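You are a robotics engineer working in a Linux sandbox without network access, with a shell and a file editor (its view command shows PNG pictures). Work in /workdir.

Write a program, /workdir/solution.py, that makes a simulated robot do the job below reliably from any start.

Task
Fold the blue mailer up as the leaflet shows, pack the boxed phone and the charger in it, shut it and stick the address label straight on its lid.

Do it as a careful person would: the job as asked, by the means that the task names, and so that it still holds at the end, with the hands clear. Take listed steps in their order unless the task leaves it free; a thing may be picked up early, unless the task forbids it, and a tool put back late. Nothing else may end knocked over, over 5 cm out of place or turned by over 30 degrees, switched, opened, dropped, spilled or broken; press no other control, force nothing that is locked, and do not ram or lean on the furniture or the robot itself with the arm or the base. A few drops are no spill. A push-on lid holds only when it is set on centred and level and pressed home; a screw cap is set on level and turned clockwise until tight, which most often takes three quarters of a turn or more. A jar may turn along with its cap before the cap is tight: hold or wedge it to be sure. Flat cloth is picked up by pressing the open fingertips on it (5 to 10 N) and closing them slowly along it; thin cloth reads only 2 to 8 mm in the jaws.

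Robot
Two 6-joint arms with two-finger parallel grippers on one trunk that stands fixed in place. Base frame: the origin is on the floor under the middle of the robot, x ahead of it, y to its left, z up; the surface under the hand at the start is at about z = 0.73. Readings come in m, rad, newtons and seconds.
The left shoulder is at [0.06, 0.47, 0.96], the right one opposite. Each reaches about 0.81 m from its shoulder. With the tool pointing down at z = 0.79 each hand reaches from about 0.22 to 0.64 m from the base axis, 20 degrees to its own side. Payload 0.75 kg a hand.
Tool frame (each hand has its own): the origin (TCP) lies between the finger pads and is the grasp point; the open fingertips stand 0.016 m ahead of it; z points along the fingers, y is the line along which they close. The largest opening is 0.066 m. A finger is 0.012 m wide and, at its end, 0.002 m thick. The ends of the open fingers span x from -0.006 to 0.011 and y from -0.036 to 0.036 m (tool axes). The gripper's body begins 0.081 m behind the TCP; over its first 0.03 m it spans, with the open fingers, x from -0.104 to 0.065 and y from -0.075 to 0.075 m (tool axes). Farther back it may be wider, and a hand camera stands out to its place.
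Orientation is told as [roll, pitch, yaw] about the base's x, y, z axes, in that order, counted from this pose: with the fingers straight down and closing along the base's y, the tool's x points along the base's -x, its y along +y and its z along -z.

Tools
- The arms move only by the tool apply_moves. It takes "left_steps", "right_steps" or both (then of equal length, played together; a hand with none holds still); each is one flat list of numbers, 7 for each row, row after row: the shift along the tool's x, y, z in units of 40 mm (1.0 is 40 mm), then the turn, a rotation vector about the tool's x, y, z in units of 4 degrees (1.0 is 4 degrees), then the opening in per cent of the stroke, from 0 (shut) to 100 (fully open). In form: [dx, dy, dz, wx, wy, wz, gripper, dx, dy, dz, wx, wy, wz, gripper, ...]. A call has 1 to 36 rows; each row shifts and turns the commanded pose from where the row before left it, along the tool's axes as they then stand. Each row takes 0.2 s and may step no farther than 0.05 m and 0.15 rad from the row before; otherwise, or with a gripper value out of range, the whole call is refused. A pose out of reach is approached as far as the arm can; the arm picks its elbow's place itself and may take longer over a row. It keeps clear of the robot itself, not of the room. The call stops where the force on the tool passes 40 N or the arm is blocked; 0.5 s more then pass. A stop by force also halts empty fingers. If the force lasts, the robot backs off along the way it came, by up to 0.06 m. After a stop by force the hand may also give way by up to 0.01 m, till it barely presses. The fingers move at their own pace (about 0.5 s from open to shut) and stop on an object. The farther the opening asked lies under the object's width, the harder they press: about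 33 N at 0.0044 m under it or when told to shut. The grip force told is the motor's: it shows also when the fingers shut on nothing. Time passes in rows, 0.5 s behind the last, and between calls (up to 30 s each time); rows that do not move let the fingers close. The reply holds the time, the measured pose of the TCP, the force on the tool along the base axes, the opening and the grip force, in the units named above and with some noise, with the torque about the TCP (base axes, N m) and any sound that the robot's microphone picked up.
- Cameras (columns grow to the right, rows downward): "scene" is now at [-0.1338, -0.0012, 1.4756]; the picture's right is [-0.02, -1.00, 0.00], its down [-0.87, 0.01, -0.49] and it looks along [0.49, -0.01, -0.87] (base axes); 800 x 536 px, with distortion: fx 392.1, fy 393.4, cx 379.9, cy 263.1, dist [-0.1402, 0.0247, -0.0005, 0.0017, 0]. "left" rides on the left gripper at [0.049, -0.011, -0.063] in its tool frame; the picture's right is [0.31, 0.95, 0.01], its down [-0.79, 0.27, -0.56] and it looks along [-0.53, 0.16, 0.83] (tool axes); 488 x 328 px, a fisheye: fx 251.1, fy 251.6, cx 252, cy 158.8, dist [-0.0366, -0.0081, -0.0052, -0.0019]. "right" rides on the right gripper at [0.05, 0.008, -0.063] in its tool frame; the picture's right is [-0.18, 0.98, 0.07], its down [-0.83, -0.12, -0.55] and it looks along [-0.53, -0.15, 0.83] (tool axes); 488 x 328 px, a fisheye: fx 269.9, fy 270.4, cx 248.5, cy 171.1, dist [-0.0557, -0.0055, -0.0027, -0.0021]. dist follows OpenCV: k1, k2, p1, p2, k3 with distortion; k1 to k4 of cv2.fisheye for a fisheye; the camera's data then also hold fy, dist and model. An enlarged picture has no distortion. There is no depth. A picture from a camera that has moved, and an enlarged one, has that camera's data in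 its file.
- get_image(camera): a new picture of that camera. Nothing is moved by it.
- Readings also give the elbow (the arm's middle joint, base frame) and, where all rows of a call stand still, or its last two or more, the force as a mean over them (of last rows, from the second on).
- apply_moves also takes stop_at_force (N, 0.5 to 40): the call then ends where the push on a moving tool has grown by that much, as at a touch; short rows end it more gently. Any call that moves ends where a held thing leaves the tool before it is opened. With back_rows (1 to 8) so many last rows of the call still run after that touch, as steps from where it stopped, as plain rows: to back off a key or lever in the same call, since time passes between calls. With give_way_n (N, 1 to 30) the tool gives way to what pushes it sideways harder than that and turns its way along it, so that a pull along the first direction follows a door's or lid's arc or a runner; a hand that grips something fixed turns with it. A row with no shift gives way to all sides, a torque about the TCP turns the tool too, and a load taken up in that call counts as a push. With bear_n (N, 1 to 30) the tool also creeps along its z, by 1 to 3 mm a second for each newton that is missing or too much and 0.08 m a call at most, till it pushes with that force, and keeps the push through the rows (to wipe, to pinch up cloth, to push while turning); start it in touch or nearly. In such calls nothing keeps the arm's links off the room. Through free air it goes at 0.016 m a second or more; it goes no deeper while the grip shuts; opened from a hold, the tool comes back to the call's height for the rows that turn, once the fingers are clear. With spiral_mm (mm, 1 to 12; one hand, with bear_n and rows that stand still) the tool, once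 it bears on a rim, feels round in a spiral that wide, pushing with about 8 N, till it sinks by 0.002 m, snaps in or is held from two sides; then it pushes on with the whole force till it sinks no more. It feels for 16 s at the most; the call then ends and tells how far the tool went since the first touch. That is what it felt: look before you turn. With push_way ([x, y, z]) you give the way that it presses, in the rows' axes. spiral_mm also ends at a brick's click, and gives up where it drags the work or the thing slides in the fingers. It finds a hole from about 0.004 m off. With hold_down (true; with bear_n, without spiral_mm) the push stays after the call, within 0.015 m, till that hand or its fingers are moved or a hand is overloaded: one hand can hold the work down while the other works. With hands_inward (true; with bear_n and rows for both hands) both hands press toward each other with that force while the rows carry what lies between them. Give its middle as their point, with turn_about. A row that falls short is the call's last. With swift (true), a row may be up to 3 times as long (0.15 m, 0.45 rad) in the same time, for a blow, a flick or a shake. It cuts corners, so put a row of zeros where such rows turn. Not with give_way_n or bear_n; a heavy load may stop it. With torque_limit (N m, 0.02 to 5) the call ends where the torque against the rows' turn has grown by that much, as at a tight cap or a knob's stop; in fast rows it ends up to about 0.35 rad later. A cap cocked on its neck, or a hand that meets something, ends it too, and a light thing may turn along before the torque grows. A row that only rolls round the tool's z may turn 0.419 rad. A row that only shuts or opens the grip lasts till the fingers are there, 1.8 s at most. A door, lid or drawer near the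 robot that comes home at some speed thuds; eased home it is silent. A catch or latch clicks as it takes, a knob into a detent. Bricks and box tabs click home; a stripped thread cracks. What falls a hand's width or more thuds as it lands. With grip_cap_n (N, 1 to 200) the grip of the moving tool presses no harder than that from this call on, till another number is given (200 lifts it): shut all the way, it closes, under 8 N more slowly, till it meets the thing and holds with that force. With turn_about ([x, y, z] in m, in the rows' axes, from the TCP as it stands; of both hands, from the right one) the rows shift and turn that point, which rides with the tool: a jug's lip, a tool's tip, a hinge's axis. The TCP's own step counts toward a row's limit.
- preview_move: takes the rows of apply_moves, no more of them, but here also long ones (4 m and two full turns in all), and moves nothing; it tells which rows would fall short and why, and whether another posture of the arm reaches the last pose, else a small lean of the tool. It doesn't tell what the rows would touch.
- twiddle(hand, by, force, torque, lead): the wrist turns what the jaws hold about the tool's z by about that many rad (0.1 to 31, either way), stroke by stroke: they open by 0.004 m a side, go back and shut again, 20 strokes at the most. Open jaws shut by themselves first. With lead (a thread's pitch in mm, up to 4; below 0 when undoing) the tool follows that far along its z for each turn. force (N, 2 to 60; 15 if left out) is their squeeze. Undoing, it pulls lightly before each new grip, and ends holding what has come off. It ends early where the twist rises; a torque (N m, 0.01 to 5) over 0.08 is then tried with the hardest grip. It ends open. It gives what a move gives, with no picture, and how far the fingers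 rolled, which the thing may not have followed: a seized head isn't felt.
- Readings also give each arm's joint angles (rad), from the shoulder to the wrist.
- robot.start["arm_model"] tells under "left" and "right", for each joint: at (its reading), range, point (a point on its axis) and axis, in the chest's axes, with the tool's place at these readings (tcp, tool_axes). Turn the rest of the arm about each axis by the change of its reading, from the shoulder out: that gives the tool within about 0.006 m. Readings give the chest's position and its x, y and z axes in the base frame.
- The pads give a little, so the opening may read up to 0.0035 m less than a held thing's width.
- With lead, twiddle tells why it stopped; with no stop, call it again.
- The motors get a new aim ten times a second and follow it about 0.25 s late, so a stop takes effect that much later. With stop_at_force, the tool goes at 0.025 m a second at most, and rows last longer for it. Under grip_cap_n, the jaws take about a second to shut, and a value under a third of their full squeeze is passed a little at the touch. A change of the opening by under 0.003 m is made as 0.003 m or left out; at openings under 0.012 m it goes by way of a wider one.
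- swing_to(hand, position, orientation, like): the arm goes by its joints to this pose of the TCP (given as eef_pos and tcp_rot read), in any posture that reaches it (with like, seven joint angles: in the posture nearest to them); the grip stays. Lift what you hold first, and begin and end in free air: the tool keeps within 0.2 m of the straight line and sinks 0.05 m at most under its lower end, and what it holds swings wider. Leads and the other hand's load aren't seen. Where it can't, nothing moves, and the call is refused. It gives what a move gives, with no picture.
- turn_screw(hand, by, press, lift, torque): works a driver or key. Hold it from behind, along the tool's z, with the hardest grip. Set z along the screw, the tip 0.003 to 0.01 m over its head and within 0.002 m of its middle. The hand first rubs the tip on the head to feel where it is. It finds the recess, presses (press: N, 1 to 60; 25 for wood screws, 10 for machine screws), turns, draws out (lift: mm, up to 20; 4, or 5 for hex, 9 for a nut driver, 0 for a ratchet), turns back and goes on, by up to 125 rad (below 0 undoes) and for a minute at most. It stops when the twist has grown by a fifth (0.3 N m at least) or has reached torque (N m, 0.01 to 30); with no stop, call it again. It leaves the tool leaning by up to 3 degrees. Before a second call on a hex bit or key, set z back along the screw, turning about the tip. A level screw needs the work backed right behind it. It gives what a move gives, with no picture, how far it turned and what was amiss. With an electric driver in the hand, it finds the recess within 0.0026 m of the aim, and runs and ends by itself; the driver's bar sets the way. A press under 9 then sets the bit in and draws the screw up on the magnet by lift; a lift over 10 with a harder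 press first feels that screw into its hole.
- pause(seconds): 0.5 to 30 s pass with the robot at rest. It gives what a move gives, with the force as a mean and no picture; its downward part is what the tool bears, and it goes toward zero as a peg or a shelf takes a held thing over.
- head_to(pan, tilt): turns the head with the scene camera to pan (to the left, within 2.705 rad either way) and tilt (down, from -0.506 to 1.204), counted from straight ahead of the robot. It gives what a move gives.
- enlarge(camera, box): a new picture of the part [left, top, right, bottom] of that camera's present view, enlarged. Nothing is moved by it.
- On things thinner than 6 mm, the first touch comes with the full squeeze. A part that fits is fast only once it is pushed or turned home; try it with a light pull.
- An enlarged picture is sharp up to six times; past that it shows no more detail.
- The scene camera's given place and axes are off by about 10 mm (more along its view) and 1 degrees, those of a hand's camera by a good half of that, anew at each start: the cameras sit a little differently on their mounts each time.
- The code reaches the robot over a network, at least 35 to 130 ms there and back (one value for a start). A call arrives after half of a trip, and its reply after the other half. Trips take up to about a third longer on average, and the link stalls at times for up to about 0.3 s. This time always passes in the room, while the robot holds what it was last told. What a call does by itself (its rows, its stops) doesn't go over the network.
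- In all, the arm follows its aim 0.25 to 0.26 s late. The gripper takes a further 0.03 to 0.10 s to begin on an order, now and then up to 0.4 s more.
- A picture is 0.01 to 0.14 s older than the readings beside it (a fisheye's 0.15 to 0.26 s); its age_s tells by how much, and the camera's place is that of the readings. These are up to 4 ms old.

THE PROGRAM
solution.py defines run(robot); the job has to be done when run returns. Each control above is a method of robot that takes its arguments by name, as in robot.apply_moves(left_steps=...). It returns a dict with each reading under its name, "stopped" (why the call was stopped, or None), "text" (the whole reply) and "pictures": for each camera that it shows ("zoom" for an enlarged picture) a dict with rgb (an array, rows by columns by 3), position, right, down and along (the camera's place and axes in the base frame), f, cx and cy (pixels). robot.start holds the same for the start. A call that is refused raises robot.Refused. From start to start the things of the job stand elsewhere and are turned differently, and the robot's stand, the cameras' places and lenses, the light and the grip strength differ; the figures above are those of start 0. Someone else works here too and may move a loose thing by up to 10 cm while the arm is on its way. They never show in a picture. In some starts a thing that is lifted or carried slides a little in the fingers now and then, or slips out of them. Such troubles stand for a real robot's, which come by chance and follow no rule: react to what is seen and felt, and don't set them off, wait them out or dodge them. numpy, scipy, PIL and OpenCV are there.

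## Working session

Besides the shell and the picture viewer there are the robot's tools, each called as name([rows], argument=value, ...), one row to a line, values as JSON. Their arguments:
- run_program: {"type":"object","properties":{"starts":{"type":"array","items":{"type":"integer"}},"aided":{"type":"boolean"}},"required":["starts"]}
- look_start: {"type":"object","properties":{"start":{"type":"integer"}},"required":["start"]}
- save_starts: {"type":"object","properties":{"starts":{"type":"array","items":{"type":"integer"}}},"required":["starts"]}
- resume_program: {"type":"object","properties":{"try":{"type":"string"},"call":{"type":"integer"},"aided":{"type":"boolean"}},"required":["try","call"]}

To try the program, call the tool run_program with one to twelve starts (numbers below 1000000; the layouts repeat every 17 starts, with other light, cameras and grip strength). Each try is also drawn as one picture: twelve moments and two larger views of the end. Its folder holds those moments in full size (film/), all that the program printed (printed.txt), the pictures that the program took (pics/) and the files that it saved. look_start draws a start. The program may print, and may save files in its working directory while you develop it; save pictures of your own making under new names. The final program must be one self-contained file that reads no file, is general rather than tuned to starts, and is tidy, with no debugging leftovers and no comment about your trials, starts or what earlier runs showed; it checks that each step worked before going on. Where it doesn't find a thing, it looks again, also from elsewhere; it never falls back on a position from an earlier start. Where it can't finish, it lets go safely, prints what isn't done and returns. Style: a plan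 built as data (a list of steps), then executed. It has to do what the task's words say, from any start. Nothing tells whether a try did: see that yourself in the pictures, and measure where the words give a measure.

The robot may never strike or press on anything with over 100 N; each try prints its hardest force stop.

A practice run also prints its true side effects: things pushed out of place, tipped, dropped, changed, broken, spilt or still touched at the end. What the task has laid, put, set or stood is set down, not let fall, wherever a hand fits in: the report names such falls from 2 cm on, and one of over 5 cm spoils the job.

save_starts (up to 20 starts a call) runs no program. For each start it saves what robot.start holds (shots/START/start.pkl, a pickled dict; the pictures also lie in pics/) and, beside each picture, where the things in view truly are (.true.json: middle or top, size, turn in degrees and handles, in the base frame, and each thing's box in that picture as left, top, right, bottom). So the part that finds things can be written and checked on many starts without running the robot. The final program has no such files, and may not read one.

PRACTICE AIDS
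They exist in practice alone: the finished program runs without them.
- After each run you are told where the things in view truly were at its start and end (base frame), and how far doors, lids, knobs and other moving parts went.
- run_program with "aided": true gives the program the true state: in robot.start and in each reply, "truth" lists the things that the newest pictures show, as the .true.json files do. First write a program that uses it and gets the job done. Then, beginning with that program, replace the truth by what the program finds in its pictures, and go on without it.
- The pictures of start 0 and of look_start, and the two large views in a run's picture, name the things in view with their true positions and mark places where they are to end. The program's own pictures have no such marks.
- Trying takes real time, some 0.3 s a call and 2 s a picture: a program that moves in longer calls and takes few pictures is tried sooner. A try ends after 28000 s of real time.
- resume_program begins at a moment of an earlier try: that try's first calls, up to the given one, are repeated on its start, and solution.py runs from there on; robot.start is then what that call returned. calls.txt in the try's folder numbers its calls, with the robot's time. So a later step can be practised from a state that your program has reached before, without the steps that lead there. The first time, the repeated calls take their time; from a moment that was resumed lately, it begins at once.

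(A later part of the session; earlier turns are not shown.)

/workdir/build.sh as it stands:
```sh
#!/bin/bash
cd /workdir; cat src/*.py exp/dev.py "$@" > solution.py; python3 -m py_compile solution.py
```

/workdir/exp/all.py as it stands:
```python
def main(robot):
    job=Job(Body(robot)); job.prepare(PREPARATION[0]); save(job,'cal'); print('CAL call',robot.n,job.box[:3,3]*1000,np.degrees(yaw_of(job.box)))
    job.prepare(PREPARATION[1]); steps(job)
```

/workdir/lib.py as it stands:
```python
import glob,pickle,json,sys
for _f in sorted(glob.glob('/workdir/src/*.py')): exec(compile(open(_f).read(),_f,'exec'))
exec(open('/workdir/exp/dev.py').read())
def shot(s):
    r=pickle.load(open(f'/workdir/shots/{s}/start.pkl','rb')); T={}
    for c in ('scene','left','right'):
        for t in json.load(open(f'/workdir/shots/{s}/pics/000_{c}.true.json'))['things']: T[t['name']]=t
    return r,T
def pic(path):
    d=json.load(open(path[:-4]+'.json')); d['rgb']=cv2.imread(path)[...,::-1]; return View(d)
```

```bash
cd /workdir && sed -n 380,724p src/h_job.py
```

```text
        self.park(**{hand: 240})

    def fold_back_ear(self, hand):
        """The other hand stands on the floor, and its rail props the lid."""
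        def prop(z, force=0, axes=tilted(-13, 10, 262)):
            return self.at(other, (-3 - 0.1 * z, 48 + 0.28 * z, z), axes, force=(0, 0, -force))

        other = OTHER[hand]
        self.park(left=240, right=240)
        self.go(other, self.at(other, (-30, 100, 100), tilted(-13, 10, 262)), prop(80), prop(9), step=20)
        self.go(other, prop(3), prop(2, 20), step=4)
        self.angles["back"] = 63
        self.go(other, prop(2, 20, tilted(9, 16, 280)), step=6)
        self.fold_ear(hand, "back", 170)
        self.go(other, prop(2, 20), prop(3), prop(80), step=15)

    def fold_front_ear(self, hand):
        self.park(**{hand: 240})
        self.hold_front(OTHER[hand])
        self.angles["front"] = 90
        self.fold_ear(hand, "front", 164)
        self.release(OTHER[hand])

    def crease_side(self, hand):
        """Hold the outer wall down and tip the mailer over it."""
        def tipped(angle, force):
            R = turn(EX, -SIDE[hand] * angle)
            T = self.box @ pose(R, crease - R @ crease) @ inv(self.box) @ hold.T
            return Aim(T, (0, 0, -force), apply(inv(T) @ self.box, crease))

        other, crease = OTHER[hand], mm(0, 93.4 * SIDE[hand], 0)
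        self.hold_side(other)
        hold = self.body.arms[other].goal
        self.park(**{hand: 180})
        self.hold_down(hand, -20, 145, tilted(-4, 14, 180), 14)
        self.go(other, tipped(0, 0), tipped(17, 4), tipped(34, 4), step=12, rest=20)
        self.go(other, tipped(17, 0), tipped(6, 0), step=12)
        self.let_go(hand, (0, 20, 70))
        self.go(other, tipped(0, 0), hold, step=12)

    def raise_side(self, hand):
        """Scoop up the side's lifted edge with the lower of the open fingers."""
        def scoop(angle, reach, up=0):
            place = spot("left outer", {"left outer": angle}, (-20, 215.1 - reach, 0))[0]
            return self.at(hand, place + up * EZ, lean(86, np.interp(angle, [10, 60], [42, 28]), 180), 66, 1)

        self.hold_side(OTHER[hand])
        self.park(**{hand: 180})
        self.go(hand, scoop(0, -10, 70), scoop(0, -8, 14))
        self.go(hand, scoop(0, -3, 7), scoop(4, 12), step=5)
        self.angles[hand + " outer"] = 40
        self.go(hand, *[scoop(angle, 16) for angle in span(15, 88, 15)], step=10, rest=8)
        self.go(hand, scoop(65, 16), scoop(48, 14), scoop(34, 10), scoop(32, -14), scoop(32, -14, 45), step=12)

    def roll_side(self, hand):
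        """Push the outer wall upright, roll the inner wall over the ears and work its tab into the slot."""
        def pushing(outer, force=2, off=0, up=0):
            axes = lean(86, np.interp(outer + roll, [50, 85], [42, 22]), 180)
            place, _ = touching("left inner", {"left outer": outer, "left inner": roll}, (-20, 171), axes)
            return self.at(hand, place + off * EY - up * axes[:, 2], axes, 0, -1, (0, -force, 0))

        def straddling(outer, force=2, off=0, up=0):
            axes = lean(86, np.interp(outer, [50, 85], [45, 26]), 180)
            place, normal = spot("left outer", {"left outer": outer}, (-14, 140, -off / 2))
            return self.at(hand, place - up * axes[:, 2], axes, np.interp(outer, [50, 85], [64, 48]), 1, force * normal)

        def wedging(out, z, opening, force):
            back = np.interp(out, [12, 30, 50], [-9, 1, 3])
            return self.at(hand, (-8 - z / 8, 95, z), tilted(back, out, 180), opening, 1, (0, -5, -force))

        def rolling(angle):
            place, normal = spot("left inner", {"left outer": 90, "left inner": angle},
                                 (angle / 15 - 20, np.interp(angle, [25, 50, 100, 150], [177, 181, 183, 199]), 0))
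            back, out = (np.interp(angle, [30, 65, 90, 130], keys) for keys in ([1, 1, -2, -12], [22, 22, 18, 0]))
            reach = (np.interp(angle, [30, 75, 95], [112, 103, 96]) - place[1]) / np.cos(np.radians(out))
            return self.at(hand, place + np.interp(angle, [20, 90], [2, 0]) * EY, tilted(back, out, 180), reach, -1,
                           4 * normal - [0, 2, 2 * (angle > 100)])

        def on_top(z, force=0):
            return self.at(hand, (-10, 88.5, z), tilted(-8, 5, 210), 2, force=(0, 0, -force))

        self.hold_side(OTHER[hand])
        if self.angles["back"] > 91.5:
            raise Trouble("the back wall leans into the side wall's way")
        self.park(**{hand: 180})
        outer, roll = self.angles[hand + " outer"], self.angles[hand + " inner"]
        if roll < 60:
            raising, folding = pushing, map(rolling, span(roll + 25, 175, 13))
        else:  # A wall that has come undone stays half rolled; a finger on its ridge bends the top crease farther.
            raising, folding = straddling, [wedging(*row) for row in self.RIDGE_HAND]
        self.go(hand, raising(outer, 0, 16, 70), raising(outer, 0, 14), step=20)
        self.angles.update({hand + " outer": 90, hand + " inner": 180})
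        self.go(hand, *map(raising, span(outer, 85, 12)), *folding, step=6)
        self.go(hand, self.on_side(hand, 20, 24), self.on_side(hand, 11, 24, 3), step=3)
        clicks, z = self.body.clicks, 12 - min(0, 1000 * self.miss(hand)[2])
        if z > 13:  # The fingers need room to creep down as they press.
            self.go(hand, self.on_side(hand, z, 24), step=3)
        for roll in (0, 6, 9):  # Where the tab drags on the floor, leaning outward lifts the inner wall.
            self.go(hand, self.on_side(hand, z, roll=roll), step=3, rest=4)
            if self.body.reply[hand + "_grip_width"] < 0.012:
                break
        self.gripped(hand, "rolled wall", 6, 13)
        for _ in range(5):
            caught = self.clicked(clicks)
            self.go(hand, *[self.on_side(hand, z + 4, 0, 20, roll) for roll in (-10, -10, -10, 0)], step=3)
            if caught:
                break
        self.release(hand, 24)
        self.go(hand, on_top(80), on_top(67), step=6)
        self.bear(hand, *[on_top(z, 16) for z in (64, 62.5, 61)])
        self.go(hand, on_top(64), on_top(80), step=6)
        if not self.clicked(clicks):
            raise Trouble("the tab hasn't clicked home")

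    def open_lid_wide(self):
        """Bend the lid back, out of the way of the side walls and of the things that go in."""
        self.clamp_ears("right")
        self.go("right", self.on_ears("right", 4, 0, 19))
        way = span(self.angles["lid"], -70, 15)[1:]
        self.angles.update(back=80, lid=-35)
        self.go("left", *[self.on_wing("left", -lid / 4.5, 88, lid, 35) for lid in way], step=12)
        self.wait(4)
        self.go("left", *[self.on_wing("left", -lid / 4.5, 88, lid, 35) for lid in (-52, -35)], step=12)
        self.release("left", 40)
        self.release("right")

    def fold_flap(self):
        self.park(right=180)
        self.hold_flap("left")
        self.bend("left", 0, self.angles["flap"], 6)
        self.bend("left", 0, 126, 6)
        self.wait(8)
        self.bend("left", 0, 75, 6)

    def fold_wing(self, hand):
        def finger(angle, force=3, off=0, out=0):
            axes = lean(np.interp(angle, [0, 60, 150], [75, 90, 108]), 72, 180)
            place, normal = touching("left wing", {"back": 90, "left wing": angle},
                                     (165, np.interp(angle, [20, 80], [117, 122])), axes)
            return self.at(hand, place - off * normal - out * axes[:, 2], axes, force=force * normal)

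        start = self.angles[hand + " wing"]
        self.hold_flap(OTHER[hand])
        if hand in self.grips:
            self.release(hand)
        else:
            self.park(**{hand: 180})
        self.bend(OTHER[hand], 0, 75, 6)
        self.go(hand, self.at(hand, (45, 195, 150), lean(75, 72, 180)), finger(start, 0, 14, 50), finger(start, 0, 14))
        self.go(hand, *map(finger, span(start, 155, 20)), step=8)
        self.wait(4)
        self.angles[hand + " wing"], self.spins[hand] = 90, 180
        self.go(hand, finger(135, 0), finger(110, 0), finger(90, 0), finger(90, 0, 0, 40), step=12)

    def on_lid(self, hand, lid, reach, y, axes, force=0, off=0):
        place, normal = spot("lid", {"back": 90, "lid": lid}, (110.4 + reach, y, -off))
        return self.at(hand, place, axes, force=force * normal)

    def reopen_lid(self):
        """Bend the lid back from where it springs to when its flap has missed."""
        self.angles.update(lid=min(self.angles["lid"], 53), flap=62)
        self.park(left=180)
        self.hold_wall_top("left", tilted(-8, 26, 180))
        self.hold_flap("right")
        self.bend("right", -12, 75)
        self.wait(3)
        self.bend("right", 22, 75)
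        self.let_go("left", (0, 40, 40))

    def shut_lid(self):
        """The left hand squeezes the tuck flap toward the lid and sets it in behind the front wall."""
        def astride(lid, flap, opening=28.5, up=0):
            angles = {"back": 90, "lid": lid, "flap": flap}
            rear, front = spot("lid", angles, (171, 20, 0))[0], spot("flap", angles, (242, 20, 0))[0]
            axes = tilted(np.degrees(np.arcsin(unit(front - rear)[2])), 6, 90)
            return self.at("left", (rear + front) / 2 - up * axes[:, 2], axes, opening,
                           force=(0, 0, -3 * (opening < 60)))

        def lead(lid, force=3.5, off=1):
            return self.on_lid("right", lid, 66, 45, tilted(20, 60, 175), force, off)

        if self.angles["lid"] > 35:
            self.reopen_lid()
        self.hold_flap("right")
        self.park(left=90)
        self.bend("right", 46, 78)
        self.see("lid")
        self.bend("right", 52, 72)
        self.bend("right", 46, 80)
        self.go("left", astride(44, 80, 66, 70), astride(44, 80, 66, 25), step=20)
        self.go("left", astride(44, 80, 66), step=5)
        self.release("right", 14)
        self.angles.update(lid=44, flap=112)
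        self.go("left", astride(44, 80, 58), astride(44, 96, 48), astride(44, 112), step=2, rest=2)
        self.angles.update(lid=65)
        self.go("left", astride(55, 112), astride(65, 112), step=4)
        self.go("right", self.at("right", (0, 140, 130), tilted(10, 60, 180)), lead(65, 0, 30), lead(65, 0, 10))
        self.go("right", lead(65), step=3)
        self.go("left", astride(65, 112, 60), grip={"left": 0.06}, grip_cap_n=200, rest=2)
        self.angles.update(flap=104)
        self.go("left", astride(65, 112, 60, 50), self.at("left", (-40, 90, 140), tilted(0, 15, 180)), step=20)
        self.angles.update(lid=85, flap=93)
        self.go("right", lead(76), lead(85), step=3)
        self.press_lid()
        self.go("right", lead(85, 0), lead(85, 0, 13), step=3)
        self.let_go("right", (0, 20, 40))
        self.spins.update(left=180)
        self.park(right=180)
        self.angles.update(lid=90, flap=90)
        self.wait(10)
        self.leave_lid()

    def press_lid(self):
        self.go("left", *[self.on_lid("left", 90, 80, 45, tilted(0, 15, 180), 0, off) for off in (50, 16)])
        self.go("left", self.on_lid("left", 90, 80, 45, tilted(0, 15, 180), 5), step=3, rest=2)

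    def leave_lid(self):
        self.go("left", *[self.on_lid("left", 90, 80, 45, tilted(0, 15, 180), 0, off) for off in (0, 8)], step=2)
        self.let_go("left", (0, 20, 50))


class Packer(Folder):
    """Handles the phone, the charger and the label."""

    LABEL_PLACE = pose(p=mm(1, -16, LID_TOP))
    DEEPEST = 18  # Any lower, the fingers would wedge between the walls as they let go of the phone.

    def reaching(self, place):
        """The left hand's lean at a place on the table: away from the robot close by, toward the shoulder far off."""
        x, y, _ = shoulder("left") - place
        if place[0] < NEAREST:
            return 0, np.interp(place[0], [0.16, 0.2, 0.25, NEAREST], [55, 40, 18, 10])
        return np.degrees(np.arctan2(y, x)), np.degrees(np.arcsin(np.clip((np.hypot(x, y) - 0.56) / 0.215, 0, 0.6)))

    def slide(self, name, goal):
        """Press the fingertips on a thing and slide it over the table."""
        def tips(place, z, force=(0, 0, 0)):
            opening = 66 if z > 30 else 24 if tilt < 15 else 0
            return self.at("left", z * axes[:, 2] / axes[2, 2], axes, opening, force=force, frame=pose(p=place))

        start = self.things[name].T[:3, 3]
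        azimuth, tilt = max(map(self.reaching, (start, goal)), key=lambda needed: needed[1])
        axes = lean(azimuth, tilt, 100)
        start = self.close_in("left", name, tips(start, 110), tips(start, 45)).T[:3, 3]
        force = 4 * unit(goal - start) - 9 * EZ
        self.go("left", tips(start, 25), tips(start, 8))
        self.bear("left", *[tips(start, z, -9 * EZ) for z in (5, 3, 1.5, 0)])
        self.go("left", Aim(self.body.arms["left"].goal.T, force), tips(goal, 0, force), tips(goal, 0, -9 * EZ), step=8)
        self.go("left", tips(goal, 0), tips(goal, 30), tips(goal, 90), step=20)

    def pick(self, name):
        def jaws(thing, z, opening=66):
            self.spins["left"] += np.degrees(wrap(2 * (yaw_of(thing.T) - np.radians(self.spins["left"])))) / 2
            return self.at("left", (0, 0, z), lean(0, 0, self.spins["left"]), opening,
                           frame=pose(p=[*thing.T[:2, 3], self.box[2, 3]]))

        self.arrange([name], apply(self.box, 1.3 * card_points(self.angles)))
        self.spins["left"], thing = 150, self.things[name]
        thing = self.close_in("left", name, jaws(thing, 110), jaws(thing, 55))
        self.go("left", jaws(thing, 40), jaws(thing, 24), step=7, rest=1)
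        thing = thing._replace(T=pose(p=-self.miss("left")) @ thing.T)
        self.go("left", jaws(thing, 22), jaws(thing, 7), step=5, rest=1)
        if self.miss("left")[2] > 0.006:
            raise Trouble(f"a finger has landed on the {name}")
        self.go("left", jaws(thing, 7, 0), grip={"left": 0}, grip_cap_n=20, rest=6)
        width = self.gripped("left", name, 1000 * thing.size[1] - 9, 1000 * thing.size[1] + 5)
        self.grips["left"] = name
        self.go("left", jaws(thing, 40, 0), step=10, carrying=True)
        return width

    def pack(self, name, level):
        """Lay a thing lengthwise in the middle of the mailer, on what lies there up to this level."""
        def jaws(x, y, z, opening=0):
            return self.at("left", (x, y, z), lean(0, 0, 90), opening)

        self.park(left=90, right=self.spins["right"])
        width = self.pick(name)
        self.spins["left"] = 90
        self.go("left", jaws(-15, 205, 45), jaws(-10, 185, 90), jaws(-2, 0, 90), step=20, carrying=True)
        y, z = -self.slipped(80) if name == PHONE else 0, max(level + 7, self.DEEPEST)
        self.go("left", jaws(-2, y, 90), jaws(-1, y, z + 20), step=15, carrying=True)
        self.go("left", jaws(-1, y, z), step=4, rest=1)
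        self.gripped("left", name, width - 3, width + 3)
        self.go("left", jaws(-1, y, z, width + 4), grip={"left": (width + 4) / 1000}, grip_cap_n=200, rest=2)
        self.grips.pop("left", None)
        self.go("left", jaws(-1, y, z + 10, width + 4), jaws(-1, y, z + 24, width + 10), step=4)
        self.go("left", jaws(-4, y, 90, width + 10))

    def on_label(self, frame, azimuth, dip, opening=0, off=0, up=0):
        """An aim at the label's near right corner, which overhangs the feeder."""
        return self.at("right", np.array([-30, 19, up]) + off * turn(EZ, azimuth)[:, 0],
                       lean(azimuth, 90 - dip, azimuth + 90), opening, frame=frame)

    def peel(self):
        """Take the label off its feeder, and tell from which direction it is held."""
        def way_to(label):
            def room(way):
                aim = self.on_label(label.T, *way, 20, 20)
                return min(0.012, PLATFORM.clearance(apply(aim.T, wireframe(hand_parts("right", 0.02)))).min())

            return max([(109, 12), (106, 20), (103, 28), (101, 35), (98, 42)], key=room)

        label = self.things[LABEL]
        label = self.close_in("right", LABEL, self.on_label(label.T, 100, 40, 20, 30, 60),
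                              self.on_label(label.T, *way_to(label), 20, 25))
        frame, way = label.T, way_to(label)
        self.go("right", self.on_label(frame, *way, 20), step=5, rest=1)
        self.go("right", self.on_label(frame, *way), step=4, rest=4)
        self.grips["right"] = LABEL
        self.go("right", self.on_label(frame, *way, up=40), step=2.5)
        self.go("right", self.on_label(frame, *way, up=70))
        return way[0]

    def on_print(self, y, z, force=0, opening=40):
        return self.at("left", (0, y, z), tilted(0, 12, 90), opening, force=(0, 0, -force), on=self.LABEL_PLACE)

    def lay_label(self):
        """The left hand keeps the lid down while the label's edge lands, then pins that edge."""
        self.park(left=90, right=190)
        azimuth = self.peel()
        frame = self.box @ self.LABEL_PLACE
        self.go("right", self.on_label(frame, azimuth, 15, up=70), self.on_label(frame, azimuth, 15, up=45), step=20)
        frame = self.straightened(frame, azimuth)
        self.go("left", self.on_print(55, 60), self.on_print(55, 10))
        self.go("left", self.on_print(55, 0, 5), step=4)
        self.go("right", self.on_label(frame, azimuth, 15, up=40), self.on_label(frame, azimuth, 15, up=12), step=3)
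        self.go("left", self.on_print(55, 0), self.on_print(50, 14), self.on_print(10, 14), self.on_print(10, 0),
                self.on_print(10, 0, 5), step=5)
        self.go("right", self.on_label(frame, azimuth, 15, 10, up=12), rest=3)
        self.grips.pop("right", None)
        self.go("right", self.on_label(frame, azimuth, 15, 10, 26, 12), step=2)
        self.go("right", self.on_label(frame, 100, 35, 10, 70, 70))
        self.park(right=190)
        self.go("left", self.on_print(10, 0), self.on_print(10, 15), step=5)
        for y, opening in product((0, -20, 20), (18, 54)):
            self.go("left", *[self.on_print(y, z, force, opening)
                              for z, force in ((14, 0), (0, 0), (0, 6), (0, 6), (0, 6), (0, 0), (14, 0))], step=5)
        self.let_go("left")

    def press_home(self):
        self.park(left=180)
        self.press_lid()
        self.wait(4)
        self.label_when_shut = self.label_on_lid()
        self.leave_lid()
```

```bash
cd /workdir && cat src/i_look.py src/j_plan.py
```

```text
class Looker(Packer):
    """Finds the things in the pictures and checks what the hands have done."""

    VIEWPOINTS = [(50, 150, 170, 0, 10, 180), (70, 150, 115, 0, 25, 180), (20, 170, 110, 90, 5, 140),
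                  (40, 140, 130, 180, 25, 100), (80, 150, 105, 0, 0, 80), (40, 150, 120, 180, 25, 30),
                  (0, 140, 110, 30, 30, 90), (0, 130, 120, 100, 15, 200)]

    def __init__(self, body):
        super().__init__(body)
        self.wide = self.other_blue = self.clutter = self.seen = self.label_when_shut = None
        self.flap_is_in = False

    def aside(self, hand):
        return Aim(pose(DOWN, (0.26, 0.42 * SIDE[hand], 0.99)))

    def zoom(self, middle, half):
        pixel = self.wide.project(middle)
        half = np.array([1, 0.67]) * half * self.wide.f[0] / np.linalg.norm(middle - self.wide.T[:3, 3])
        pixel = np.clip(pixel, half, self.wide.size - half)
        return self.body.look("scene", [*pixel - half, *pixel + half])

    def sight_blank(self):
        """The flat blank's rough pose, and the head's picture of it with the rim that shows there."""
        for pan, tilt in ((0, 0.95), (0.25, 0.85), (-0.25, 0.85)):
            self.body.call("head_to", pan=pan, tilt=tilt)
            self.wide = self.body.look("scene")
            blank, share = find_blank(self.wide, 0.73)
            if share > 0.5:
                balance(self.body, self.wide, blank)
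                view = self.zoom(apply(blank, mm(60, 0, 0)), 0.29)
                edges = match_blank(view, blank)
                if edges:
                    return blank, (view, edges)
        raise Trouble("the flat mailer isn't in sight")

    def survey(self):
        """Find the blank, and calibrate the arms and cameras on pictures of it."""
        body = self.body
        for hand in HANDS:
            body.swing(hand, self.aside(hand).T)
        blank, first = self.sight_blank()
        blank, sightings = calibrate(body, [first], blank)
        middle = flat_pose(np.clip(blank[0, 3], 0.3, 0.36), np.clip(blank[1, 3], -0.05, 0.05), blank[2, 3], 0)
        for *tip, azimuth, tilt, spin in self.VIEWPOINTS:
            axes = lean(azimuth, tilt, spin)
            self.play({hand: [self.at(hand, tip, axes, 66, frame=middle)] for hand in HANDS}, rest=2)
            for hand in HANDS:
                body.arms[hand].learn_lag(body.reply)
                view = body.look(hand)
                balance(body, view, blank)
                sightings.append((view, match_blank(view, blank)))
        self.play({hand: [self.aside(hand)] for hand in HANDS})
        view = self.zoom(apply(blank, mm(60, 0, 0)), 0.29)
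        blank, sightings = calibrate(body, sightings + [(view, match_blank(view, blank))], blank)
        cameras = [view.camera for view, _ in sightings]
        if cameras.count("scene") < 2 or min(map(cameras.count, HANDS)) < 5:
            raise Trouble("the pictures of the flat mailer don't agree")
        self.box, self.seen, self.wide.T = blank, mailer_state(blank, self.angles), body.camera_pose(self.wide)
        card = cv2.dilate(Shape(self.seen, blank[2, 3], self.wide).silhouette(), disc(3))
        self.other_blue = cv2.dilate(np.uint8(blue_mask(self.wide.rgb, 0.15) & (card == 0)), disc(2))

    def tracker(self):
        pixels = self.wide.project(apply(self.box, card_points(self.angles)))
        view = self.zoom(self.wide.on_plane((pixels.min(0) + pixels.max(0)) / 2, self.box[2, 3])[0], 0.27)
        grid = np.stack(np.meshgrid(*(np.arange(0.5, size, 2) for size in view.size)), -1)
        other_blue = sample(self.other_blue, self.wide.project(apply(view.T, view.rays(grid))).reshape(grid.shape))
        other_blue = (cv2.resize(other_blue, tuple(view.size)) > 0) | cover(view, [self.things[PHONE].points()])
        contents = apply(self.box, cuboid((-35, 35), (-70, 70), (10, 62)))
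        return Tracker(view, self.box[2, 3], view.hidden | cover(view, [PLATFORM_EDGE, contents]), other_blue)

    def known_angles(self, changed):
        """The tuck flap stays flat till it is folded, and a locked side wall keeps the walls and its ears square."""
        known = {"flap": 0} if self.angles["flap"] == 0 else {"flap": 90} if self.flap_is_in else {}
        for hand in HANDS:
            if self.angles[hand + " inner"] == 180 and hand + " inner" not in changed:
                known.update(dict.fromkeys(("front", "back", hand + " front ear", hand + " back ear"), 90))
        return known

    def see(self, *changed):
        """Find the mailer's pose and the angles of its creases anew."""
        known = self.known_angles(changed)
        self.angles.update(known)
        for attempt in range(3):
            if attempt == 2:
                for hand in set(HANDS) - self.grips.keys():
                    self.go(hand, self.aside(hand))
            tracker, expected = self.tracker(), mailer_state(self.box, self.angles)
            state = tracker.fit(self.seen, expected, changed, known)
            self.box = flat_pose(*state[:2] / 1000, self.box[2, 3], np.radians(state[2]))
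            if np.hypot(*(state - expected)[:2]) < 25 and tracker.misfit(state) < 0.035 + 0.02 * attempt:
                self.angles.update(zip(CREASES, state[3:]), **known)
                self.angles.update({hand + " inner": 180 for hand in HANDS if self.angles[hand + " outer"] > 82})
                self.seen = mailer_state(self.box, self.angles)
                return
        raise Trouble("the mailer doesn't look as it should")

    def recognise_near(self, view, name, thing, least=0.6):
        foot = flat_pose(*thing.T[:2, 3], self.box[2, 3], yaw_of(thing.T))
        return recognise(view, name, foot, (0.012, 0.012), 10, least)

    def locate(self, name):
        """Look for a thing beside the mailer: from the head, and failing that from the hand."""
        hand, table = "right" if name == LABEL else "left", pose(p=self.box[2, 3] * EZ)
        area = table @ pose(p=(0.44, 0.27 * SIDE[hand], 0))
        self.go(hand, self.aside(hand))
        thing = recognise(self.zoom(area[:3, 3], 0.33), name, area, (0.25, 0.3), 90, 0.4)
        thing = thing and self.recognise_near(self.zoom(thing.T[:3, 3], 0.12), name, thing)
        for (x, tilt), y in product(((350, 0), (550, 22)), range(130, 531, 80)):
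            if not thing:
                axes = lean(180, tilt, 90)
                self.go(hand, self.at(hand, (x, y, 0) - 190 * axes[:, 2], axes, 66, frame=table), rest=2)
                area = table @ pose(p=mm(x, (y - 30) * SIDE[hand], 0))
                thing = recognise(self.body.look(hand), name, area, (0.11, 0.08), 90)
        if not thing:
            raise Trouble(f"the {name} isn't in sight")
        self.things[name] = thing

    def find_clutter(self):
        """Points on the table's left part where other things show, and in the gaps between them."""
        view = self.zoom(np.array([0.44, 0.3, self.box[2, 3]]), 0.33)
        xs, ys = np.arange(0.25, 0.66, 0.002), np.arange(0.25, 0.56, 0.002)
        grid = np.stack(np.meshgrid(xs, ys, self.box[2, 3]), -1)[:, :, 0]
        pixels = view.project(grid)
        shades = np.log(sample(cv2.GaussianBlur(view.rgb, (0, 0), 1), pixels) + 10)
        edges = cv2.morphologyEx(shades, cv2.MORPH_GRADIENT, disc(1)).max(2) > 0.11
        known = view.hidden | cover(view, [PLATFORM_EDGE, self.things[PHONE].points(), self.things[CHARGER].points(),
                                           apply(self.box, 1.05 * card_points(self.angles))])
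        edges = edges & view.inside(pixels) & (sample(np.uint8(known), pixels) == 0)
        parts = ndimage.label(cv2.dilate(np.uint8(edges), disc(4)))[0] * edges
        edges = cv2.dilate(np.uint8(edges & (np.bincount(parts.ravel())[parts] > 40)), np.ones((25, 1)), anchor=(0, 24))
        edges = cv2.morphologyEx(np.pad(edges, 60), cv2.MORPH_CLOSE, np.ones((1, 61)))[60:-60, 60:-60]
        return grid[::3, ::3][edges[::3, ::3] > 0]

    def close_in(self, hand, name, far, near):
        """Bring the hand up to a thing and find it anew, as someone may have moved it meanwhile."""
        before = self.things[name]
        self.go(hand, far, near, rest=2, grip={hand: far.opening})
        view = self.zoom(before.T[:3, 3], 0.12) if name == LABEL else self.body.look(hand)
        thing = self.recognise_near(view, name, before, least=0.45)
        if thing:
            self.things[name] = thing
        else:
            self.go(hand, far)
            self.locate(name)
            if np.abs(self.things[name].points() - before.points()).max() > 0.006:
                raise Trouble(f"the {name} has been moved")
            self.go(hand, far, near)
        return self.things[name]

    def shows(self, name, foot, reach, turn_range):
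        """A thing's pose against the expected one, if the head sees it there, though maybe partly hidden."""
        view = self.zoom(apply(foot, LOOKS[name].height * EZ), 0.12)
        thing = recognise(view, name, foot, reach, turn_range, {CHARGER: 0.56, PHONE: 0.42, LABEL: 0.28}[name])
        return thing and thing._replace(T=inv(foot) @ thing.T)

    def slipped(self, level):
        """How far (mm) to the left of the mailer's middle the held phone hangs."""
        phone = self.shows(PHONE, self.box @ flat_pose(0, 0, level / 1000, np.pi / 2), (0.04, 0.015), 9)
        return 1000 * phone.T[0, 3] if phone else 0

    def packed(self, name, level):
        return bool(self.shows(name, self.box @ flat_pose(0, 0, level / 1000, np.pi / 2), (0.05, 0.02), 90))

    def tucked(self):
        """The front wall's cut edge shows all along only with the flap behind it."""
        tracker = self.tracker()
        rim = apply(self.box, cuboid(range(-56, -47), [*range(-55, -14, 4), *range(15, 56, 4)], (60,)))
        shows = lookup(tracker.to_cut, tracker.view.project(rim)).reshape(9, -1).min(0) < 3
        self.flap_is_in = shows.mean() > 0.6 and self.angles["lid"] > 62
        if not self.flap_is_in:
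            self.angles.update(flap=68)
            self.see("lid")
        return self.flap_is_in

    def straightened(self, frame, azimuth):
        """Where to aim for the label to lie in this frame: it may sit askew in the fingers, and turns as it lands."""
        held = self.body.where("right") @ inv(self.on_label(np.eye(4), azimuth, 0).T)
        pinch, droop = mm(-30, -19, 0), turn(turn(EZ, 40)[:, 1], 8)
        label = self.shows(LABEL, held @ pose(droop, pinch - droop @ (pinch + FEEDER_HEIGHT * EZ)), (0.02, 0.02), 24)
        if label:
            return frame @ inv(flat_pose(*label.T[:2, 3], 0, yaw_of(label.T) + np.radians(1.8)))
        if self.recognise_near(self.zoom(self.things[LABEL].T[:3, 3], 0.12), LABEL, self.things[LABEL]):
            raise Trouble("the label is still on its feeder")
        return frame

    def label_on_lid(self):
        return self.shows(LABEL, self.box @ self.LABEL_PLACE @ pose(p=-FEEDER_HEIGHT * EZ), (0.015, 0.04), 15)

    def labelled(self):
        label = self.label_on_lid()
        return bool(label) and abs(yaw_of(label.T)) < np.radians(8)

    def stays_shut(self):
        """A lid that rises would carry the label away from where it showed under the pressing hand."""
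        before, now = self.label_when_shut, self.label_on_lid()
        return bool(before and now) and abs(now.T[0, 3] - before.T[0, 3]) < 0.0015


class Rehearsal(Packer):
    """Goes through steps without moving, and notes where the hands and the card would be, in the mailer's frame."""

    def __init__(self, job, steps):
        super().__init__(copy.copy(job.body))
        self.body.arms = copy.deepcopy(job.body.arms)
        self.box, self.angles = flat_pose(0.34, 0, job.box[2, 3], 0), dict(job.angles)
        self.poses, self.points = {hand: [] for hand in HANDS}, [card_points(self.angles)]
        for hand, arm in self.body.arms.items():
            arm.goal, arm.adrift = self.rest_aim(hand), False
            self.go(hand, arm.goal)
        self.move_mailer(self.box @ pose(p=mm(0, 1, 0)))
        for step in steps:
            step.action(self, *step.arguments)
            self.park_free_hands()
            self.angles.update(step.expected())
            self.points.append(card_points(self.angles))
        if self.angles["flap"] < 45:
            self.move_mailer(self.box @ pose(p=mm(0, 1, 0)))
        points = np.vstack(self.points)
        points = points[points[:, 2].argsort()]
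        self.points = points[np.unique(np.round(points[:, :2] / 0.008), axis=0, return_index=True)[1]]

    def play(self, paths, **options):
        for aims in self.body.waypoints(paths, 0.03, 0):
            for hand, aim in zip(paths, aims):
                self.body.arms[hand].goal, self.body.arms[hand].opening = aim, aim.opening
                self.poses[hand].append(inv(self.box) @ aim.T)
                self.points.append(apply(self.poses[hand][-1], wireframe(hand_parts(hand, aim.opening), 5)))

    def wait(self, seconds):
        pass

    def see(self, *changed):
        pass

    def gripped(self, hand, what, low=1, high=4):
        return (low + high) / 2

    def clicked(self, since):
        return True

    def miss(self, hand):
        return np.zeros(3)

    def pick(self, name):
        return 55

    def slipped(self, level):
        return 0

    def peel(self):
        return 109

    def straightened(self, frame, azimuth):
        return frame

    def label_on_lid(self):
        return None

    def margins(self, box, obstacles):
        """The room (about mm) that joints and obstacles would leave with the mailer at this pose."""
        margins = [1000 * block.clearance(apply(box, self.points)).min() - 5 for block in obstacles]
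        above = self.points[self.points[:, 2] > 0.02]
        margins.append(1000 * PLATFORM.clearance(apply(box, above)).min() - 2)
        for hand, poses in self.poses.items():
            margins += joint_room(hand, box @ np.array(poses[::3]))
        return np.array(margins)


class Job(Looker):
    """Chooses where to work, and carries out and checks the steps."""

    def work_pose(self, rehearsal, box, angles, enough=6):
        """The mailer's pose, an unhindered push away from this one, that leaves the rehearsed steps most room."""
        def cost(T):
            lack = np.maximum(24 - rehearsal.margins(T, obstacles), 0)
            return np.sqrt((lack ** 2).sum()) + 12 * abs(yaw_of(T)) + 30 * np.linalg.norm(T[:3, 3] - box[:3, 3])

        def unhindered(T):
            room = [min(block.clearance(apply(blend(box, T, s), card)).min() for block in obstacles[1:])
                    for s in np.linspace(0, 1, 8)]
            return min(room) > min(0.008, room[0] - 0.002)

        obstacles, card = [BACKDROP, self.things[LABEL], feeder_of(self.things[LABEL])], card_points(angles)
        best = np.array([0.35, 0.03, 0])
        for pitch, count in ((0.025, 4), (0.01, 2), (0.004, 1)):
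            near = best + pitch * np.array(list(product(range(-count, count + 1), repeat=3))) * [1, 1, 5]
            poses = sorted([box] + [flat_pose(x, y, box[2, 3], yaw) for x, y, yaw in near], key=cost)
            goal = next(filter(unhindered, poses))
            best = np.array([*goal[:2, 3], yaw_of(goal)])
        room = [rehearsal.margins(T, obstacles).min() for T in (box, goal)]
        return box if room[0] > min(enough, room[1] - 4) else goal

    def make_room(self, steps):
        """Move the mailer to a good place for a whole stage, or again when it has drifted into a tight one."""
        for enough in (6 if steps in PLAN else -1, 1):
            if "flap" in self.grips.values():
                return
            goal = self.work_pose(Rehearsal(self, steps), self.box, self.angles, enough)
            if goal is self.box:
                return
            self.move_mailer(goal)
            self.park_free_hands()
            self.see()

    def swept(self):
        """The points near the table that the card and the hands will pass in the course of the job."""
        ahead, points = copy.copy(self), []
        for steps in PLAN:
            rehearsal = Rehearsal(ahead, steps)
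            goal = self.work_pose(rehearsal, ahead.box, ahead.angles)
            points += [apply(blend(ahead.box, goal, s), card_points(ahead.angles)) for s in np.linspace(0.2, 1, 5)]
            points.append(apply(goal, rehearsal.points))
            ahead.box, ahead.angles = goal, rehearsal.angles
        points = np.vstack(points)
        points = points[points[:, 2] < self.box[2, 3] + 0.03]
        return np.unique(np.round(points / 0.006) * 0.006 * [1, 1, 0], axis=0)

    def arrange(self, names, swept):
        """Slide the phone or the charger into easy reach and away from the points that will be swept."""
        def lack(name, shift):
            thing, other = self.things[name], self.things[CHARGER if name == PHONE else PHONE].points() * level
            way = [thing._replace(T=pose(p=s * shift) @ thing.T) for s in np.linspace(0, 1, 6)]
            passing = [block.clearance(np.vstack([card, other, self.clutter]) * level).min() for block in way]
            (near, _, _), (far, left, _) = way[-1].points().min(0), way[-1].points().max(0)
            return np.maximum([0.014 - way[-1].clearance(swept * level).min(), 0.035 - way[-1].clearance(other).min(),
                               -way[-1]._replace(size=mm(40, 92, 0)).clearance(self.clutter).min(initial=1),
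                               np.linalg.norm((way[-1].T[:3, 3] - shoulder("left")) * level) - 0.56,
                               3 * (min(0.006, passing[0] - 0.001) - min(passing)),
                               min(0.22 - near, -shift[0]), NEAREST - way[-1].T[0, 3],
                               min(far - 0.58, shift[0]), min(left - 0.46, shift[1])], 0).sum()

        card, level = apply(self.box, card_points(self.angles)), EX + EY
        shifts = [mm(x, y, 0) for x in range(-165, 166, 15) for y in range(-75, 256, 15)]
        for name in names:
            now = lack(name, np.zeros(3))
            if now > 0.005:
                shift = min(shifts, key=lambda shift: lack(name, shift) + 0.05 * np.linalg.norm(shift))
                if lack(name, shift) < now - 0.004:
                    self.slide(name, self.things[name].T[:3, 3] + shift + 0.006 * unit(shift))
                    self.locate(name)

    def clear_table(self):
        for name in (LABEL, PHONE, CHARGER):
            self.locate(name)
        self.go("left", self.aside("left"))
        self.clutter = self.find_clutter()
        self.arrange(sorted((PHONE, CHARGER), key=lambda name: -self.things[name].T[1, 3]) * 2, self.swept())
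        self.park_free_hands()
        self.see()

    def stand_clear(self):
        """Let go of everything, of the mailer's walls last, and bring the hands to rest."""
        if self.box is None:
            return
        for _ in range(4):
            with suppress(Trouble):
                for hand in sorted(HANDS, key=lambda hand: self.grips.get(hand) in ("front", "side")):
                    self.withdraw(hand)
                return self.park(**self.spins)
        raise Trouble("the hands can't be brought to rest")

    def withdraw(self, hand):
        T, width = self.body.arms[hand].goal.T, 1000 * self.body.reply[hand + "_grip_width"]
        if self.grips.get(hand) in (PHONE, CHARGER) and width > 30:
            self.grips.pop(hand)
            self.go(hand, Aim(pose(p=(self.box[2, 3] + TIP + 0.004 - T[2, 3]) * EZ) @ T), step=5, stop_at_force=12)
        if not any(np.allclose(T, aim.T, atol=0.03) for aim in (self.rest_aim(hand), self.aside(hand))):
            self.release(hand, min(66, width + 14))

    def done(self, step, slack):
        if callable(step.goal):
            return step.goal(self, *step.arguments)
        return all(low - slack <= self.angles[name] <= high + slack for name, (low, _, high) in step.goal.items())

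    def prepare(self, step):
        for _ in range(3):
            try:
                return step.action(self)
            except Trouble as trouble:
                print(f"{step.name}: {trouble}")
                self.stand_clear()
        raise Trouble("it didn't work in three tries")

    def carry_out(self, step, following):
        if not callable(step.goal) and self.done(step, 0):
            return
        for attempt in range(6):
            try:
                self.make_room([step] + following)
                step.action(self, *step.arguments)
                self.park_free_hands()
            except Trouble as trouble:
                print(f"{step.name}: {trouble}")
                self.stand_clear()
            self.angles.update(step.expected())
            self.see(*step.expected())
            if self.done(step, min(attempt, 3)):
                return
        raise Trouble("it didn't work in six tries")


class Step(namedtuple("Step", "name action arguments goal")):
    """The goal is a check, or gives for some creases the least, the usual and the greatest angle afterwards."""

    def expected(self):
        return {} if callable(self.goal) else {name: usual for name, (_, usual, _) in self.goal.items()}


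PREPARATION = [Step("find the mailer", Job.survey, (), {}),
               Step("find the things and make room", Job.clear_table, (), {})]

# The steps of one stage are done with the mailer in one place.
PLAN = [
    [Step("lift the edge of a wing", Job.prise_wing, (), {"left wing": (7, 11, 40)}),
     Step("raise the back wall", Job.raise_back, (), {"back": (44, 50, 100)})],
    [Step("crease the front wall", Job.crease_front, (), {"front": (8, 15, 100)}),
     Step("fold the front wall up", Job.fold_front, (), {"front": (81, 88, 105)}),
     Step("fold the back wall up", Job.fold_back, (), {"back": (70, 80, 100)}),
     *[Step(f"fold the {hand} {wall} ear in", action, (hand,), {f"{hand} {wall} ear": (78, 90, 115)})
       for wall, action in (("back", Job.fold_back_ear), ("front", Job.fold_front_ear)) for hand in HANDS]],
    [Step("bend the lid back", Job.open_lid_wide, (), {"lid": (-55, -34, -26)})],
    *[[Step(f"crease the {hand} side wall", Job.crease_side, (hand,), {hand + " outer": (6, 11, 95)}),
       Step(f"raise the {hand} side wall", Job.raise_side, (hand,), {hand + " outer": (24, 40, 95)}),
       Step(f"roll and lock the {hand} side wall", Job.roll_side, (hand,),
            {hand + " outer": (85, 90, 95), hand + " inner": (174, 180, 186)})] for hand in HANDS[::-1]],
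    [Step("pack the boxed phone", Job.pack, (PHONE, 3), Job.packed),
     Step("pack the charger", Job.pack, (CHARGER, 20), Job.packed)],
    [Step("fold the tuck flap", Job.fold_flap, (), {"lid": (-25, 0, 20), "flap": (62, 75, 110)}),
     *[Step(f"fold the {hand} wing", Job.fold_wing, (hand,), {hand + " wing": (84, 92, 120)}) for hand in HANDS[::-1]],
     Step("shut the lid", Job.shut_lid, (), Job.tucked),
     Step("stick the address label on", Job.lay_label, (), Job.labelled),
     Step("press the lid home", Job.press_home, (), Job.stays_shut)]]


def run(robot):
    job = Job(Body(robot))
    todo = [step.name for stage in [PREPARATION] + PLAN for step in stage]
    try:
        for step in PREPARATION:
            job.prepare(step)
            todo.pop(0)
        for stage in PLAN:
            for number, step in enumerate(stage, 1):
                job.carry_out(step, stage[number:])
                todo.pop(0)
        print("The mailer is packed, shut and labelled.")
    except Trouble as trouble:
        print(f"Stopped: {trouble}. Not done: {'; '.join(todo)}.")
        with suppress(Trouble):
            job.stand_clear()
```

```bash
cd /workdir && cat dry.py | head -50; cat exp/truth.py | head -60; ./build.sh exp/truth.py exp/all.py && echo built
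```

```text
"""offline kinematic dry run of the whole plan on a saved start: python3 dry.py START [v]"""
exec(open('/workdir/lib.py').read()); exec(open('/workdir/exp/truth.py').read())
import itertools, functools
from scipy.spatial import ConvexHull
def dense(P):
    H=ConvexHull(P); E={tuple(sorted(e)) for s in H.simplices for e in itertools.combinations(s,2)}
    return np.vstack([P]+[P[a]+(P[b]-P[a])*np.linspace(0,1,2+int(np.linalg.norm(P[b]-P[a])/0.006))[1:-1,None] for a,b in E]),np.unique(np.round(H.equations,6),axis=0),P.mean(0),np.linalg.norm(P-P.mean(0),axis=1).max()
@functools.lru_cache(None)
def parts(o,h): return dict(zip('f1 f2 root1 root2 rail cam d405 motor'.split(),map(dense,hand_parts(h,o/1000))))
PAN={n:dense(slab(n,{}).reshape(-1,3)) for n in PANELS}
def gap(A,TA,B,TB):
    X=inv(TB)@TA
    if np.linalg.norm(apply(X,A[2])-B[2])>A[3]+B[3]+.012: return 99
    a=(apply(X,A[0])@B[1][:,:3].T+B[1][:,3]).max(1).min(); b=(apply(inv(X),B[0])@A[1][:,:3].T+A[1][:,3]).max(1).min()
    return min(a,b)*1000
def clear(job,st,h):
    out={}
    def put(k,g,what):
        if k not in out or g<out[k][0]: out[k]=(g,what)
    T,o=st[h]; o2=OTHER[h]; PP={m:job.box@panel_pose(m,job.angles) for m in PAN} if V else {}
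    for n,P in parts(round(o*1000),h).items():
        W=apply(T,P[0]); put('plat',1000*PLATFORM.clearance(W).min(),h[0]+n)
        for k,b in job.things.items(): put(k,1000*(feeder_of(b) if k==LABEL else b).clearance(W).min(),h[0]+n)
        if not V: continue
        if n[0]!='f': put('table',(W[:,2].min()-job.box[2,3])*1000,h[0]+n)
        for m,Q in parts(round(st[o2][1]*1000),o2).items(): put('hands',gap(P,T,Q,st[o2][0]),h[0]+n+'/'+m)
        for m,Q in PAN.items():
            if n[0]=='f' and m=='floor': continue
            put('fing' if n[0]=='f' else 'body',gap(P,T,Q,PP[m]),h[0]+n+'/'+m)
    return out
class Dry:
    Refused=KeyError
    def __init__(s,k): s.n=0; s.start,s.truth=shot(k); s.fresh={}
ROWS=[]; _cf=Arm.command_for
def cf(self,goal):
    r=_cf(self,goal); ROWS.append((self.hand,self.q.copy(),{h:(a.goal.T,a.opening if goal.opening is None or a is not self else goal.opening) for h,a in job.body.arms.items() if a.goal})); return r
Arm.command_for=cf
def call(self,name,**k):
    self.robot.n+=1; r=dict(self.reply); r["stopped"]=None; r["text"]=""
    r['t']+=k.get('seconds',0)+0.7+0.2*len(k.get('left_steps',k.get('right_steps',[])))/7
    for h,a in self.arms.items():
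        if a.q is None: continue
        T=forward(h,a.q)[0]; r[h+'_eef_pos']=T[:3,3]; r[h+'_tcp_rot']=Rotation.from_matrix(T[:3,:3]@DOWN).as_euler('xyz'); r[h+'_joint angles']=np.insert(a.q,2,0); r[h+'_grip_width']=max(a.opening,0.002)
    self.reply=r; return r
Body.call=call; _mv=Body.move
def mv(self,paths,*a,**k):
    ROWS.clear(); r=_mv(self,paths,*a,**k); best={}
    for h,q,st in ROWS[::-3]:
        for key,v in clear(job,st,h).items():
            if key not in best or v[0]<best[key][0]: best[key]=v
def hands_now(job): return {h:(job.body.where(h),job.body.reply[h+'_grip_width']) for h in HANDS}
def true_thing(job,name):
    t=job.body.robot.truth[name]; s=np.array(t['size'])
    if name==LABEL: return Block(flat_pose(*t['centre'][:2],job.box[2,3]+FEEDER_HEIGHT,np.radians(t['yaw']+90)),mm(76,56,0))
    return Block(flat_pose(*t['centre'][:2],job.box[2,3]+s[2],np.radians(t['yaw'])),s)
def _tracker(job,_f=Looker.tracker):
    t=_f(job); fit=t.fit
    def f(before,expected,changed,known):
        x=fit(before,expected,changed,known); r=job.body.robot; B,A=true_state(job); a=dict(zip(CREASES,x[3:]))
        dump(dict(view=small(t.view),box=job.box,angles=dict(job.angles),before=before,names=changed,B=B,A=A,hands=hands_now(job),unknown=np.packbits(t.card==0)),'see_%03d.pkl'%r.n)
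        print('#%d SEE t%d m%.3f box(%.0f %.0f y%.1f)'%(r.n,job.body.reply['t'],t.misfit(x),*x[:3]),'' if B is None else 'err(%s %.1f)'%(ints(x[:2]-1000*B[:2,3]),x[2]-np.degrees(yaw_of(B))),
              ' '.join('%s%.0f'%(SHORT[n],a[n])+('/%.0f'%A[n] if n in A else '') for i,n in enumerate(CREASES) if n in changed or abs(x[3+i]-before[3+i])>3 or abs(a[n]-A.get(n,a[n]))>4),'|',changes(r))
        return x
    t.fit=f; return t
Looker.tracker=_tracker
_rec=recognise; _fo=find_outline; _fi=fit_outline; LAST={}
def find_outline(*a): r=_fo(*a); LAST['s']=r[1]; return r
def fit_outline(*a): r=_fi(*a); LAST['f']=r; return r
def recognise(view,name,*a):
    b=_rec(view,name,*a); r=LAST['robot']; T,sz,sh=LAST['f']; t=r.truth.get(name)
    dump(dict(view=small(view),name=name,args=a,truth=t),'rec_%03d.pkl'%r.n)
    print('#%d REC'%r.n,name[:5],view.camera,'yes' if b else 'NO','s%.2f sh%.2f'%(LAST['s'],sh),ints(T[:2,3]*1000),'y%.1f'%np.degrees(yaw_of(T)),
          'err(%s %.1f)'%(ints((T[:2,3]-t['centre'][:2])*1000),np.degrees(wrap(2*(yaw_of(T)-np.radians(t['yaw']+90*(name==LABEL))))/2)) if t else '','|',changes(r))
    return b
_init=Spy.__init__
def _i(s,robot): _init(s,robot); LAST['robot']=s
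Spy.__init__=_i
built
```

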